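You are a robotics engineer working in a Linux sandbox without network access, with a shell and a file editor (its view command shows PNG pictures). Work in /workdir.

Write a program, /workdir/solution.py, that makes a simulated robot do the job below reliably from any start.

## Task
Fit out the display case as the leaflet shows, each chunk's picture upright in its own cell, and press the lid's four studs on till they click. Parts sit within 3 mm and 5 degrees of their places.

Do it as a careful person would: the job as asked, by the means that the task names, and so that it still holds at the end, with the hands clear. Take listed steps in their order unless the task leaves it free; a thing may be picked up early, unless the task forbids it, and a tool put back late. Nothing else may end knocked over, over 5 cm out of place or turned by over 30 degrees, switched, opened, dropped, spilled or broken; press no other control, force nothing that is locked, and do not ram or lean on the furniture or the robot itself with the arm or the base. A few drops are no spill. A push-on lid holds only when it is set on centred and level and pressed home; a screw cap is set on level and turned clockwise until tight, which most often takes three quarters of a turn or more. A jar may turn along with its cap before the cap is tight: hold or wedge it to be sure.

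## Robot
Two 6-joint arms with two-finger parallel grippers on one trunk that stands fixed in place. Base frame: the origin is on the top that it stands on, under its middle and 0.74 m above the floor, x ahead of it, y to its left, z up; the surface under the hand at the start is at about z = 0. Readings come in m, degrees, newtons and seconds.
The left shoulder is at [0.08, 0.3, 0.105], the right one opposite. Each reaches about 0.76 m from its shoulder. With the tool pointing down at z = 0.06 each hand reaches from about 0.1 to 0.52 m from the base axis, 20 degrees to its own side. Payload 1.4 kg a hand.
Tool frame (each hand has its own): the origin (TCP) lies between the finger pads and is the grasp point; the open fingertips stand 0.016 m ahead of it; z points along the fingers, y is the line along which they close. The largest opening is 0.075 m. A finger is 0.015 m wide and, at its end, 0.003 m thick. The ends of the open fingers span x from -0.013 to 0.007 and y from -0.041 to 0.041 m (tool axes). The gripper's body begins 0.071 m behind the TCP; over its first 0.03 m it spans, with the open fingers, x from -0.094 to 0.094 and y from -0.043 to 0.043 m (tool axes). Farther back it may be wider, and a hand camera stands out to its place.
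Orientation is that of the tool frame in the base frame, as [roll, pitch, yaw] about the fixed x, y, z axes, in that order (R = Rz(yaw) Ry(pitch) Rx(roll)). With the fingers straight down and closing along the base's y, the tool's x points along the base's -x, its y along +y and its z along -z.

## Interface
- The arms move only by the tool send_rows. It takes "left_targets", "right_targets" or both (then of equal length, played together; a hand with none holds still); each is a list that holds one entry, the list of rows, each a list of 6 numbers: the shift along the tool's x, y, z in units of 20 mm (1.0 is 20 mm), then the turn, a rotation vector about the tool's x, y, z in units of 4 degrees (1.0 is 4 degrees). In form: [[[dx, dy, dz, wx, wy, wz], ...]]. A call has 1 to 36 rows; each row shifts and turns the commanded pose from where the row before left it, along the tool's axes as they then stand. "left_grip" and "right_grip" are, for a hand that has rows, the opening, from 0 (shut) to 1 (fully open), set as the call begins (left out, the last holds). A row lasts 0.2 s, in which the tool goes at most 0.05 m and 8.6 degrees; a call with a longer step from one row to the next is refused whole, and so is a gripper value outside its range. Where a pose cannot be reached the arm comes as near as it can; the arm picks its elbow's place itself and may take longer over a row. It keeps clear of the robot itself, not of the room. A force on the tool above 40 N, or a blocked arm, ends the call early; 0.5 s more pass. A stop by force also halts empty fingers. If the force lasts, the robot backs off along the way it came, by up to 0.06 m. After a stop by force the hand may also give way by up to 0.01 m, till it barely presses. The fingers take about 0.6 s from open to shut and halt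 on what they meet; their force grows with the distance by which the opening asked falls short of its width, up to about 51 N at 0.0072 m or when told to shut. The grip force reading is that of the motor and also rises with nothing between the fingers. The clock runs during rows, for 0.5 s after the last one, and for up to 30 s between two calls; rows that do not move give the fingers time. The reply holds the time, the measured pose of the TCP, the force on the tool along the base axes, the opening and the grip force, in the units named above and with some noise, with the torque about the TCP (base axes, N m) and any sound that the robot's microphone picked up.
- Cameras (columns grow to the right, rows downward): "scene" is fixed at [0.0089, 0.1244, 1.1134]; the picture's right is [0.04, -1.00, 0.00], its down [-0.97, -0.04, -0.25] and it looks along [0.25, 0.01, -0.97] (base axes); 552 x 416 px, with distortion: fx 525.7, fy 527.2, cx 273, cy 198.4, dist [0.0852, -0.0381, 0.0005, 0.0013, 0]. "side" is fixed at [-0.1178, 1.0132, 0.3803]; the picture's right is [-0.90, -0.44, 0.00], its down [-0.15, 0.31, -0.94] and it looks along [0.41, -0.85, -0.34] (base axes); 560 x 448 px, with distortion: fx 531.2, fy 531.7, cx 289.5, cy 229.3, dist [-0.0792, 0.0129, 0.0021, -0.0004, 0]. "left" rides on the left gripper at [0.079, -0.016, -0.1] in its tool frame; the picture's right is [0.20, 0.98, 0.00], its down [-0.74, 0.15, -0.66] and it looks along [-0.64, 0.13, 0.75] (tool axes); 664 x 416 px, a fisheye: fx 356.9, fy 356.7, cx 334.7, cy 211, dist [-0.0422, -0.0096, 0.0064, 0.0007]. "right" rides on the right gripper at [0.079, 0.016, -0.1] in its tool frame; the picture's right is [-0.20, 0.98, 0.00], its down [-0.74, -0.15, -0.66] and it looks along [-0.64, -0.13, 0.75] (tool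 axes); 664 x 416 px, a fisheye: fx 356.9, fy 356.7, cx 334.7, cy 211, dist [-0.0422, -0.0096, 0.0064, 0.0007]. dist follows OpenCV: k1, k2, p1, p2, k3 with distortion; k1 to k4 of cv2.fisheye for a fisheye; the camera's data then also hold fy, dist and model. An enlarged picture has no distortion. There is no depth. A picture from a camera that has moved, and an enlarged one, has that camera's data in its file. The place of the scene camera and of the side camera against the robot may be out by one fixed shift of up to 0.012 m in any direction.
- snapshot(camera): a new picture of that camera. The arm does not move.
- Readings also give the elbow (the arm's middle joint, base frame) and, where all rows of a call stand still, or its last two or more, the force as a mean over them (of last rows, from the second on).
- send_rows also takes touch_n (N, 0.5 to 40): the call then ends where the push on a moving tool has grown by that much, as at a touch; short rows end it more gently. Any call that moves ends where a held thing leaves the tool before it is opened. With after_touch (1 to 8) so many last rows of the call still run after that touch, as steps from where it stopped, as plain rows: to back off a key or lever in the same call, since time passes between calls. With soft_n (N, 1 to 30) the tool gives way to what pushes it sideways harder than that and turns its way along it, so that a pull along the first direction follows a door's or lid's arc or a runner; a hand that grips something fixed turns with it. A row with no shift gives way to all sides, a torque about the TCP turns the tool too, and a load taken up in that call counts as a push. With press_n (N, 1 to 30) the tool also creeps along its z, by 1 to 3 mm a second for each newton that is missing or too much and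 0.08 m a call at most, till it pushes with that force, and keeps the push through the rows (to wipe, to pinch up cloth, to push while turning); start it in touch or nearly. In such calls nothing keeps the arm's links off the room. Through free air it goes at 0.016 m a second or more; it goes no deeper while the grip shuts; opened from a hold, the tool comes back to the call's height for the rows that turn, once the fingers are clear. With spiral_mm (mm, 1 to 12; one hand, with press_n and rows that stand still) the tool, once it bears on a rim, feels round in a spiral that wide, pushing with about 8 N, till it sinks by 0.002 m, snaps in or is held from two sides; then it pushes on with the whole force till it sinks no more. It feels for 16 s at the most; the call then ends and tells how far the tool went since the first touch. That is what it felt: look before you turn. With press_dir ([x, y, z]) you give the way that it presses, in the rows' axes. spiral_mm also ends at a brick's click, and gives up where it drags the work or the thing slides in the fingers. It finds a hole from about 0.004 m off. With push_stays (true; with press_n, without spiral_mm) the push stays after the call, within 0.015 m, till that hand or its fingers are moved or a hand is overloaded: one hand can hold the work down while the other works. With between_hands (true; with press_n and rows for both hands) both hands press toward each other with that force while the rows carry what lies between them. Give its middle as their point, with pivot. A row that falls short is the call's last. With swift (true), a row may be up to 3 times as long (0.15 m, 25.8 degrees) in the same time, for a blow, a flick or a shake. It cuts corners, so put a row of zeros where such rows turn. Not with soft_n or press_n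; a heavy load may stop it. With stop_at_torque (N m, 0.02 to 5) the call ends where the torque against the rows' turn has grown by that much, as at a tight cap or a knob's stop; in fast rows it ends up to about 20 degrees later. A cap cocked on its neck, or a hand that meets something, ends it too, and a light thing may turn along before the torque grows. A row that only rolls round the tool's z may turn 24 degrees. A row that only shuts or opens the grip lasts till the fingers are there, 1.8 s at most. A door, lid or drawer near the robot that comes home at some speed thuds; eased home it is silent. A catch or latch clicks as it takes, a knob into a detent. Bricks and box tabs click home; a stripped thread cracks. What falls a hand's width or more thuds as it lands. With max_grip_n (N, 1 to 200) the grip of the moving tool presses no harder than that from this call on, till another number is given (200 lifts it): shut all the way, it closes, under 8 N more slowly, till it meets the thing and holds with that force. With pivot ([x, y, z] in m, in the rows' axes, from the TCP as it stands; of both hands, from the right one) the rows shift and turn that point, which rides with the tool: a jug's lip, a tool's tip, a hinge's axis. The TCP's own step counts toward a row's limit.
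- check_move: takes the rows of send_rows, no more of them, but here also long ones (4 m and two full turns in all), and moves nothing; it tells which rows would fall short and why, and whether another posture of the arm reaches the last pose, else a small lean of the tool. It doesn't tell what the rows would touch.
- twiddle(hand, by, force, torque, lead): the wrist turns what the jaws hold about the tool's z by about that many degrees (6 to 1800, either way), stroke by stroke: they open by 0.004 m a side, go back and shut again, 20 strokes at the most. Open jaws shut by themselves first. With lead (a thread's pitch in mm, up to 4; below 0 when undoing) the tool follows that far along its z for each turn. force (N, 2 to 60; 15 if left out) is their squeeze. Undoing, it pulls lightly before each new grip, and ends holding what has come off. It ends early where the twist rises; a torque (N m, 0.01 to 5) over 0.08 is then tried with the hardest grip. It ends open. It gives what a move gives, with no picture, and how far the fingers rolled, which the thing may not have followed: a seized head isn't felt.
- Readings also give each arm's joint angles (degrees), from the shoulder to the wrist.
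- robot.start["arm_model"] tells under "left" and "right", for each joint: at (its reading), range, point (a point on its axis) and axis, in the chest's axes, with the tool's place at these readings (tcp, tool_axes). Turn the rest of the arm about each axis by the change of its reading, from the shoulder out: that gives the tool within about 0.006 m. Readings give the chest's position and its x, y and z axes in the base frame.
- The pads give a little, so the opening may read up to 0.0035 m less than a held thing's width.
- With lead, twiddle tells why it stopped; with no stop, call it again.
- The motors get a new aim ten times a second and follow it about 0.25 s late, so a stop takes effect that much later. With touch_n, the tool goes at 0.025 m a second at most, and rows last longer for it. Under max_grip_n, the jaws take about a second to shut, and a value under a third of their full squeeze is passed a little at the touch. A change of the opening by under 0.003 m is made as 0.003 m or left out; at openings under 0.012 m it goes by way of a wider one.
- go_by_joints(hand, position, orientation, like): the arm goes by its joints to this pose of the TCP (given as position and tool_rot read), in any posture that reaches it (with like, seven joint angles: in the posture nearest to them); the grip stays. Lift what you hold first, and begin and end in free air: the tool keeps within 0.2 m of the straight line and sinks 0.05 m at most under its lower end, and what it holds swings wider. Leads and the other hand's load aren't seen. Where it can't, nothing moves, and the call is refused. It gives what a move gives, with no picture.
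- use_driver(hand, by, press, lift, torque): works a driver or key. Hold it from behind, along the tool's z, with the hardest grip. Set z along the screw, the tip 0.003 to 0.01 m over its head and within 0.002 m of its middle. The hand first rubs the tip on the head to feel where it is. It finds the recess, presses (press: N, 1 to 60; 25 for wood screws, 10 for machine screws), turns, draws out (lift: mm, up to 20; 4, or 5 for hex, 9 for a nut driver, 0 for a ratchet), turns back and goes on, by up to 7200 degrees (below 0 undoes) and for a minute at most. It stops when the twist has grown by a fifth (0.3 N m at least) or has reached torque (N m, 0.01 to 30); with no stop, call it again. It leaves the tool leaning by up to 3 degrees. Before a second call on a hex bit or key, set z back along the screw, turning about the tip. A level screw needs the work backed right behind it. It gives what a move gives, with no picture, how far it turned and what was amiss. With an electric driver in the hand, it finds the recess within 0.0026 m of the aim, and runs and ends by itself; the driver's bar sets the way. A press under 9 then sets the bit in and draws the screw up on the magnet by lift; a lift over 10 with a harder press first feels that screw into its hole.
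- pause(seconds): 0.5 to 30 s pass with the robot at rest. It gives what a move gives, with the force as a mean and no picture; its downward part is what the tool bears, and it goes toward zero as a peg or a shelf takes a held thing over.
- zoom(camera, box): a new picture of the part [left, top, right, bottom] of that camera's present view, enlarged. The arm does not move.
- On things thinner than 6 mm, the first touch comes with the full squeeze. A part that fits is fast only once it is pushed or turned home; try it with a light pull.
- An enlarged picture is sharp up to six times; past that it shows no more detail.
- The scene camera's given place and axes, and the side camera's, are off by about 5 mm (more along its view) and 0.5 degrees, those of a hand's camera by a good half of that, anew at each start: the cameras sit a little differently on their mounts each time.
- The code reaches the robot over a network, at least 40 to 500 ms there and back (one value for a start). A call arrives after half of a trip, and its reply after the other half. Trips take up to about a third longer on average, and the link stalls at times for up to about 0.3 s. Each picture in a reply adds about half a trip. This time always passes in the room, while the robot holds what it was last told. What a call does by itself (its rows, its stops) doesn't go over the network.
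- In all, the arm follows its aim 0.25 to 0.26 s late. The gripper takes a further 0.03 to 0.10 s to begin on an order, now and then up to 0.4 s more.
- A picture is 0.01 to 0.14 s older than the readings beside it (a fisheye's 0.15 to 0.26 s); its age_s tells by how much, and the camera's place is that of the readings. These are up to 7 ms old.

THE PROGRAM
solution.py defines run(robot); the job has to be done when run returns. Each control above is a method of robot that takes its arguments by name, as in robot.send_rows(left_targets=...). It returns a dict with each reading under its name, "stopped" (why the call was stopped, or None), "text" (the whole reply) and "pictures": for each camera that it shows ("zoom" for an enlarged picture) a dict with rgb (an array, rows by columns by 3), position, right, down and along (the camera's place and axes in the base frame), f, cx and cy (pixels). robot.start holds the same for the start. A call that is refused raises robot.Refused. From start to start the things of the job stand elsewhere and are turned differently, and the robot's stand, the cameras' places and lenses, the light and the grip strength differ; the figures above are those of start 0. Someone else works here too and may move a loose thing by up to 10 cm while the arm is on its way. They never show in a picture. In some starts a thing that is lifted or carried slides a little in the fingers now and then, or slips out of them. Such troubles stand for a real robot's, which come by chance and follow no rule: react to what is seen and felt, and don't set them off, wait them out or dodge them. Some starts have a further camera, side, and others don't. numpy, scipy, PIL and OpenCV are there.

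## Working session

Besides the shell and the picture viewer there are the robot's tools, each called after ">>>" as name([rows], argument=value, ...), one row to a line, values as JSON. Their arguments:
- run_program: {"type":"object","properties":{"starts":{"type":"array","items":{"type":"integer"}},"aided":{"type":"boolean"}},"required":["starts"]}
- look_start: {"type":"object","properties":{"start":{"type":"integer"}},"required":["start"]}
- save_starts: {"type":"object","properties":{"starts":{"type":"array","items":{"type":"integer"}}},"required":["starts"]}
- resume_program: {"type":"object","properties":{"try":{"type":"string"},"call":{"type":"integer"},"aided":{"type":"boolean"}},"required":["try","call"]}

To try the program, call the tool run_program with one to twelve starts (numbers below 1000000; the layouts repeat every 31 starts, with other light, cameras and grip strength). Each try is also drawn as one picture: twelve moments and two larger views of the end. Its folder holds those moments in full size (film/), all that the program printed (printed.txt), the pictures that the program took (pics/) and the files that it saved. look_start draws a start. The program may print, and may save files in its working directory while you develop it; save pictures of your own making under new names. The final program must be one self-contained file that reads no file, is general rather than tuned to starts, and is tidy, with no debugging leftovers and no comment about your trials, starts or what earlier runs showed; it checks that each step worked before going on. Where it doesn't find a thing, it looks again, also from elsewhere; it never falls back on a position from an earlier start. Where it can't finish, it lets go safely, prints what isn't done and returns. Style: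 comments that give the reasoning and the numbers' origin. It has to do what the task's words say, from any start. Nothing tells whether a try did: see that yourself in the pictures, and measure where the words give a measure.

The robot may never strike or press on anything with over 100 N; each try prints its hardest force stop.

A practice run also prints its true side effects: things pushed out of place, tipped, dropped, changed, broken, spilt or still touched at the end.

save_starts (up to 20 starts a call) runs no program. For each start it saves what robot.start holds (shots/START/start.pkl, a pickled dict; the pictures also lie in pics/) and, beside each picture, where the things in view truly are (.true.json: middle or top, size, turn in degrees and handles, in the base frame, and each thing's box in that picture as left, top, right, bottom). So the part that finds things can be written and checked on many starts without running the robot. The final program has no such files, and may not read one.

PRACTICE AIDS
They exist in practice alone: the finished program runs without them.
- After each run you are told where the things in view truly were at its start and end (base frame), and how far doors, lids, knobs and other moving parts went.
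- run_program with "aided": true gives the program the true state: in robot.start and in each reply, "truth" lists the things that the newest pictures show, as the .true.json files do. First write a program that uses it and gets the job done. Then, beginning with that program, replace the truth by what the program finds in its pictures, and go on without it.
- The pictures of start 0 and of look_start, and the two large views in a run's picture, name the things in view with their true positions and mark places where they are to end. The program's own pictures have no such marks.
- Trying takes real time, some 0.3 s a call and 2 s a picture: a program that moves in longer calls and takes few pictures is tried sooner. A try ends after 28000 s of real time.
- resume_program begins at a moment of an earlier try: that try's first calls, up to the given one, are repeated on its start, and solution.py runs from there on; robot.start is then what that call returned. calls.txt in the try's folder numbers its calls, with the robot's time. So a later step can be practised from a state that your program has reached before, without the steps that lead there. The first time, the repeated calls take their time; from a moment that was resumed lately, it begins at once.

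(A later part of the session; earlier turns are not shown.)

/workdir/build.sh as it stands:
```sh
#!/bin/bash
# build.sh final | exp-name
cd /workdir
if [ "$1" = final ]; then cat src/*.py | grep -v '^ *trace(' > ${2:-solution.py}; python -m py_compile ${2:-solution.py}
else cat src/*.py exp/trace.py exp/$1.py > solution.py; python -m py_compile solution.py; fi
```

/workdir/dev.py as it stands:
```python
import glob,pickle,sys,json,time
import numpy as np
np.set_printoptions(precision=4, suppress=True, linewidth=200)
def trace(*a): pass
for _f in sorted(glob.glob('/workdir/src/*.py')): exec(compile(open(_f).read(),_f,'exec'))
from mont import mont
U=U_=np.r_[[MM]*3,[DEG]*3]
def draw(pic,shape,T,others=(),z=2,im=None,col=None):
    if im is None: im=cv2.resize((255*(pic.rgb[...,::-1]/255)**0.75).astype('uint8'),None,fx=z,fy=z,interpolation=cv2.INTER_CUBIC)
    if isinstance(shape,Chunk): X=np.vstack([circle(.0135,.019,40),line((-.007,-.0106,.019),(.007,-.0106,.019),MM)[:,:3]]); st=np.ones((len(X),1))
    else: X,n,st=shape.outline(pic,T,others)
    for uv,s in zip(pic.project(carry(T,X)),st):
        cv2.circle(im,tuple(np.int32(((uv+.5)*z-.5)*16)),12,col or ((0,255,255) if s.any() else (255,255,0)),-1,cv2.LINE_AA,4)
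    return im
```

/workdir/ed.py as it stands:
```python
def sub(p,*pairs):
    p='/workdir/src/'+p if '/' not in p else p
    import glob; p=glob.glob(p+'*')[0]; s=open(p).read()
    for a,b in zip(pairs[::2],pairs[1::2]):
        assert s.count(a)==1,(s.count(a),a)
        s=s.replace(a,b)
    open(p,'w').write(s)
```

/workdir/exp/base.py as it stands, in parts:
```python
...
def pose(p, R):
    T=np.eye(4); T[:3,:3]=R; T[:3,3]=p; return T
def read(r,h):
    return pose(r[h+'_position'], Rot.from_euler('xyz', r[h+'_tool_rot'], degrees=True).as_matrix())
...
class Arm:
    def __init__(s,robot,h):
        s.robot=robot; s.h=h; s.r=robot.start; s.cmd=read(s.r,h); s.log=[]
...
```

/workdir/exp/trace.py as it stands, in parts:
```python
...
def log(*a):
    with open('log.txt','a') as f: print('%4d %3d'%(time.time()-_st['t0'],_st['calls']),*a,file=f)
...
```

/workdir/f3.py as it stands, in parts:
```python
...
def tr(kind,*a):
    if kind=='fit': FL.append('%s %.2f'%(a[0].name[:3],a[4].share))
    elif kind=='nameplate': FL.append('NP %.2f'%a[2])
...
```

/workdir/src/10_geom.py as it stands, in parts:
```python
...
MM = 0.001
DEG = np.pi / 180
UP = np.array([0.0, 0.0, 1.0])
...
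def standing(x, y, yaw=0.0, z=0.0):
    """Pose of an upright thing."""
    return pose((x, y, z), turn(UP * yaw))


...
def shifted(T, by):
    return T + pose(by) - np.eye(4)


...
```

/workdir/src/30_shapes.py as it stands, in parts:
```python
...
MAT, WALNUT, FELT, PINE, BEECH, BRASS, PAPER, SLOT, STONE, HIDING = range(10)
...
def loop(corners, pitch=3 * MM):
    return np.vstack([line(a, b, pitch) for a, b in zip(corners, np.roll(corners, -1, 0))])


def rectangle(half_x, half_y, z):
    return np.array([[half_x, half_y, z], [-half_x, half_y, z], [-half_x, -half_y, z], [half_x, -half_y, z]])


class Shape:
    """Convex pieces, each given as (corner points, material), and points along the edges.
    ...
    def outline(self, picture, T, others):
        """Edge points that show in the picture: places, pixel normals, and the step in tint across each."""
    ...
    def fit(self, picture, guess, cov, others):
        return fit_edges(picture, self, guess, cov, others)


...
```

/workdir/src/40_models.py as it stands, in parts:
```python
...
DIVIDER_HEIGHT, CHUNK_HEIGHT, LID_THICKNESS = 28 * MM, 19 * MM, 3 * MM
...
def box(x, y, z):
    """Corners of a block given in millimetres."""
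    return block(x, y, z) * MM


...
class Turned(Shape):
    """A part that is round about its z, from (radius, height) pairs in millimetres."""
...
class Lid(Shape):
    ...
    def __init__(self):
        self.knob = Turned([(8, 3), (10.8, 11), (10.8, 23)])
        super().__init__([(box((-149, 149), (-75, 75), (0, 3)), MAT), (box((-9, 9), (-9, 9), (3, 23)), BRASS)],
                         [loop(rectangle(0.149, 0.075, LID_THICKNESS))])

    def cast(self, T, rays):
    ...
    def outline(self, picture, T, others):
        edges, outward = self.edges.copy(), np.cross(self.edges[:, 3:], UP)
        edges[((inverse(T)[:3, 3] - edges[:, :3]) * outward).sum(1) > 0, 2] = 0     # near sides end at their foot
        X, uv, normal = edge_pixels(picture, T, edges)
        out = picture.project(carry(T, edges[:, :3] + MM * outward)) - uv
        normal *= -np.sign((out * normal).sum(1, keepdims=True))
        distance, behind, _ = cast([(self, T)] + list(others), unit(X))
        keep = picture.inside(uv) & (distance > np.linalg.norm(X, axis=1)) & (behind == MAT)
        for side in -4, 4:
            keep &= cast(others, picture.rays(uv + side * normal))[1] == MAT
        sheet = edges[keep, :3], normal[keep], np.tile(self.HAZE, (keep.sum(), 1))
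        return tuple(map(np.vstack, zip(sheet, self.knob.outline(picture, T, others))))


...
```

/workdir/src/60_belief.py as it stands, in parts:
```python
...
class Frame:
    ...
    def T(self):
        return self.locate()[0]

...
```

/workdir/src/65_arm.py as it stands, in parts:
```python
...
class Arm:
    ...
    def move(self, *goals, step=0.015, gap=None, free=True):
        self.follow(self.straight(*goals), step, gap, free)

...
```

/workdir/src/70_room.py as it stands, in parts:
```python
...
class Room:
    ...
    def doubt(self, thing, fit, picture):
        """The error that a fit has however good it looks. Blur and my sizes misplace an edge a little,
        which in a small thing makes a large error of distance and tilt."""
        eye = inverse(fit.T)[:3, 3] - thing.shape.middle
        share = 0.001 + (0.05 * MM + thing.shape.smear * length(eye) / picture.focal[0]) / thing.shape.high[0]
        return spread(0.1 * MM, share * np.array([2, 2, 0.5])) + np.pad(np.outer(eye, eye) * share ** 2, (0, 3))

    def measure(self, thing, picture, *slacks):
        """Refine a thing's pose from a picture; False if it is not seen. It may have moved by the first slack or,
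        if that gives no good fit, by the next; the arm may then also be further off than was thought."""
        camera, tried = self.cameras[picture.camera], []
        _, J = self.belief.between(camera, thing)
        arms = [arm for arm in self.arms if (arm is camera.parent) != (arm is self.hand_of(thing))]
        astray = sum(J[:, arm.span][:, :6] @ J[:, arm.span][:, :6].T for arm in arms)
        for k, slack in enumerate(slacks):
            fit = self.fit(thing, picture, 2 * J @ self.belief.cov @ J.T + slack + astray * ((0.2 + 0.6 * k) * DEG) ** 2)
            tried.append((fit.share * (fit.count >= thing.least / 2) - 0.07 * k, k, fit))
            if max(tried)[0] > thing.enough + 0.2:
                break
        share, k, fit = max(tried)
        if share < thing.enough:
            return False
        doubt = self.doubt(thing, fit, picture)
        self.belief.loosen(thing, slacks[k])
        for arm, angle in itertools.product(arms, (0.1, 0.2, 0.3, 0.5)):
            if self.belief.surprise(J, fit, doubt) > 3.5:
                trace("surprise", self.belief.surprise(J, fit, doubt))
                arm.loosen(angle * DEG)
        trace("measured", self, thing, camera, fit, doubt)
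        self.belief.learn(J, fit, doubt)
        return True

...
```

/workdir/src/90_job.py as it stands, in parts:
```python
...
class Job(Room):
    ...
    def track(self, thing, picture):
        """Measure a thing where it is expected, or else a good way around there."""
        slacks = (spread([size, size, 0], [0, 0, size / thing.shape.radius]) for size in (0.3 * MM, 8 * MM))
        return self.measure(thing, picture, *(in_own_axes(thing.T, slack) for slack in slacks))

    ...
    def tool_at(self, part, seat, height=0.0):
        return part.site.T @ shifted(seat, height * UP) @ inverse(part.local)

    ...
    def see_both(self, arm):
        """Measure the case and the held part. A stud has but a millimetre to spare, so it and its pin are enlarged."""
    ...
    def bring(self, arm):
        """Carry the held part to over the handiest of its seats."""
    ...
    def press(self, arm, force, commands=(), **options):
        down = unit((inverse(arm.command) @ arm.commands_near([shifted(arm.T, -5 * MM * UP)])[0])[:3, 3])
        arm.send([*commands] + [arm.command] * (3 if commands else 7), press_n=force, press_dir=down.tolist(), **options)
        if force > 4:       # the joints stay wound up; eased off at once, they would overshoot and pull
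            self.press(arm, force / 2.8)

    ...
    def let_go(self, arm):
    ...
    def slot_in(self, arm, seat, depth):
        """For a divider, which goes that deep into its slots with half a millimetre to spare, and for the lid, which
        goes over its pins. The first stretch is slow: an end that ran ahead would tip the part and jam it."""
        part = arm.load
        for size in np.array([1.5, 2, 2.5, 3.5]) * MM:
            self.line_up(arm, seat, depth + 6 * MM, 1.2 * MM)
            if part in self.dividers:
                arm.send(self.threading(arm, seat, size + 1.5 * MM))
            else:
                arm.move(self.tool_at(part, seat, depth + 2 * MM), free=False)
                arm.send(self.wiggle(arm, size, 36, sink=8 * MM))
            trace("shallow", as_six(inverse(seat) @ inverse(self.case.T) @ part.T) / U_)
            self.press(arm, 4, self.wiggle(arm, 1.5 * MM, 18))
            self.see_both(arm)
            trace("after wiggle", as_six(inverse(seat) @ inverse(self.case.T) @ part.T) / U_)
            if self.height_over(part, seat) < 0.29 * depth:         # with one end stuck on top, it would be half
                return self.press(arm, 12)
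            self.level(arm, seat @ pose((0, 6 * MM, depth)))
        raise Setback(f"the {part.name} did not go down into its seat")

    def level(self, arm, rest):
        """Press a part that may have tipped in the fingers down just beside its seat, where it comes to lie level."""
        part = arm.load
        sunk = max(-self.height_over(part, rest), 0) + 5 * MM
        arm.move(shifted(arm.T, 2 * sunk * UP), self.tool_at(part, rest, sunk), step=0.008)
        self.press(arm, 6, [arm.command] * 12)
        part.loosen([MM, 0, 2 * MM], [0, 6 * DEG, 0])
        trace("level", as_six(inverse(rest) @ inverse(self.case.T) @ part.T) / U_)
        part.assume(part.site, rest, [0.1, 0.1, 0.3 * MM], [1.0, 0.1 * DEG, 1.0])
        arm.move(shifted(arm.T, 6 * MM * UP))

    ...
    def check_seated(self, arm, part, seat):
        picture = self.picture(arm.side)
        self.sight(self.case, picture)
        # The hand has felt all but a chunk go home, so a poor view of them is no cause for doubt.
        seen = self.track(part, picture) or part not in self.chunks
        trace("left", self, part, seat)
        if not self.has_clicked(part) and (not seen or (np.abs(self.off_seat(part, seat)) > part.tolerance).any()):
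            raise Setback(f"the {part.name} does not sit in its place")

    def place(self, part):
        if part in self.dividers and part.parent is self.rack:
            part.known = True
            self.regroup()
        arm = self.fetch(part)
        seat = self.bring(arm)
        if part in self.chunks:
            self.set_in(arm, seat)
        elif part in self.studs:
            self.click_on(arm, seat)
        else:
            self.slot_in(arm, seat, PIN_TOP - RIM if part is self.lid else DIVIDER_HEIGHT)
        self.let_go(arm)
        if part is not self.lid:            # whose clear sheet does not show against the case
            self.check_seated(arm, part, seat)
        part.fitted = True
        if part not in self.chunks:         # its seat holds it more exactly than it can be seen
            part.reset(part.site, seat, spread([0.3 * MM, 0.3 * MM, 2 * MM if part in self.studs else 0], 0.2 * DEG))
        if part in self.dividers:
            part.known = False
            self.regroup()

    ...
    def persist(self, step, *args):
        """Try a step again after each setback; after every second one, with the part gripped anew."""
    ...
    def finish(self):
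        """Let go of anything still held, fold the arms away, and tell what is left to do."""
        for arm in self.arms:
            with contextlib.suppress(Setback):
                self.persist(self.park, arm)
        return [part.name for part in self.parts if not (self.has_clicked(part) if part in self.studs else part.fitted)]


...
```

View /workdir/v/a.png

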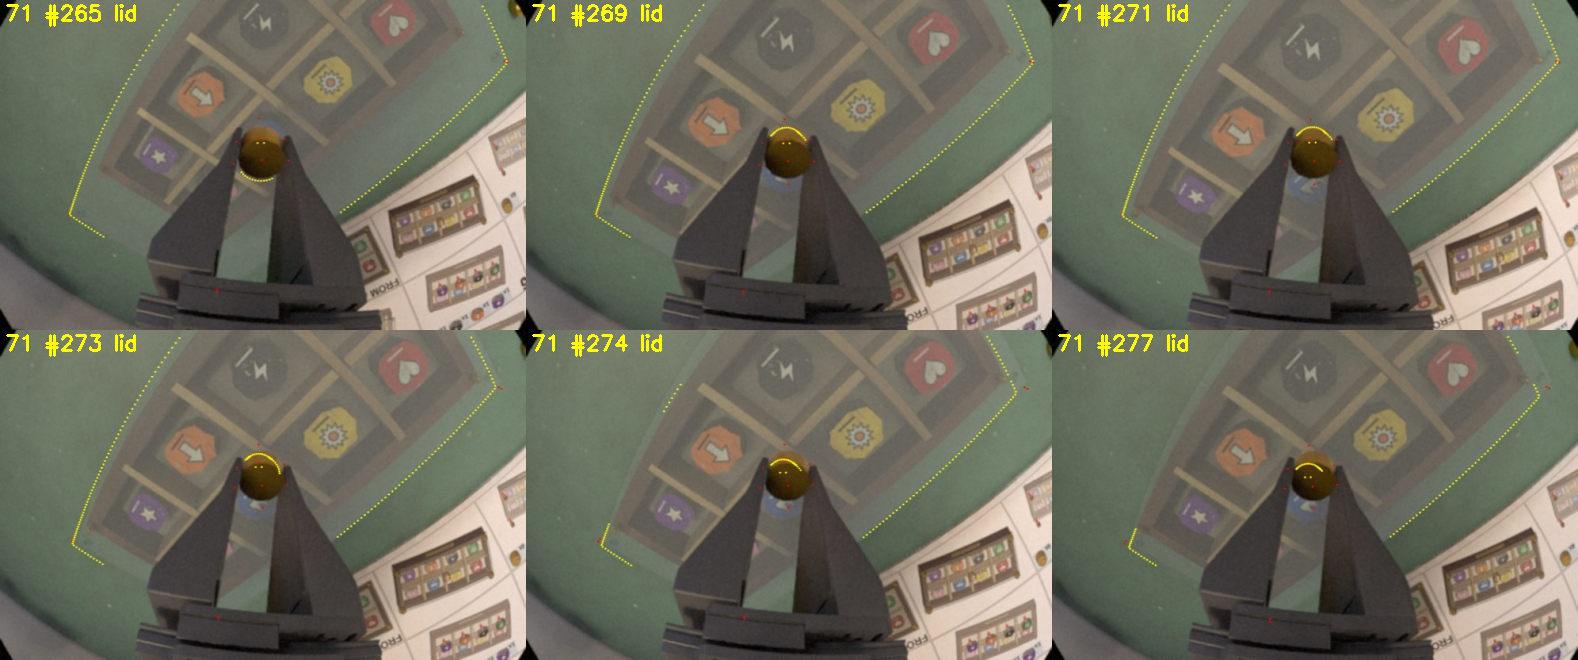

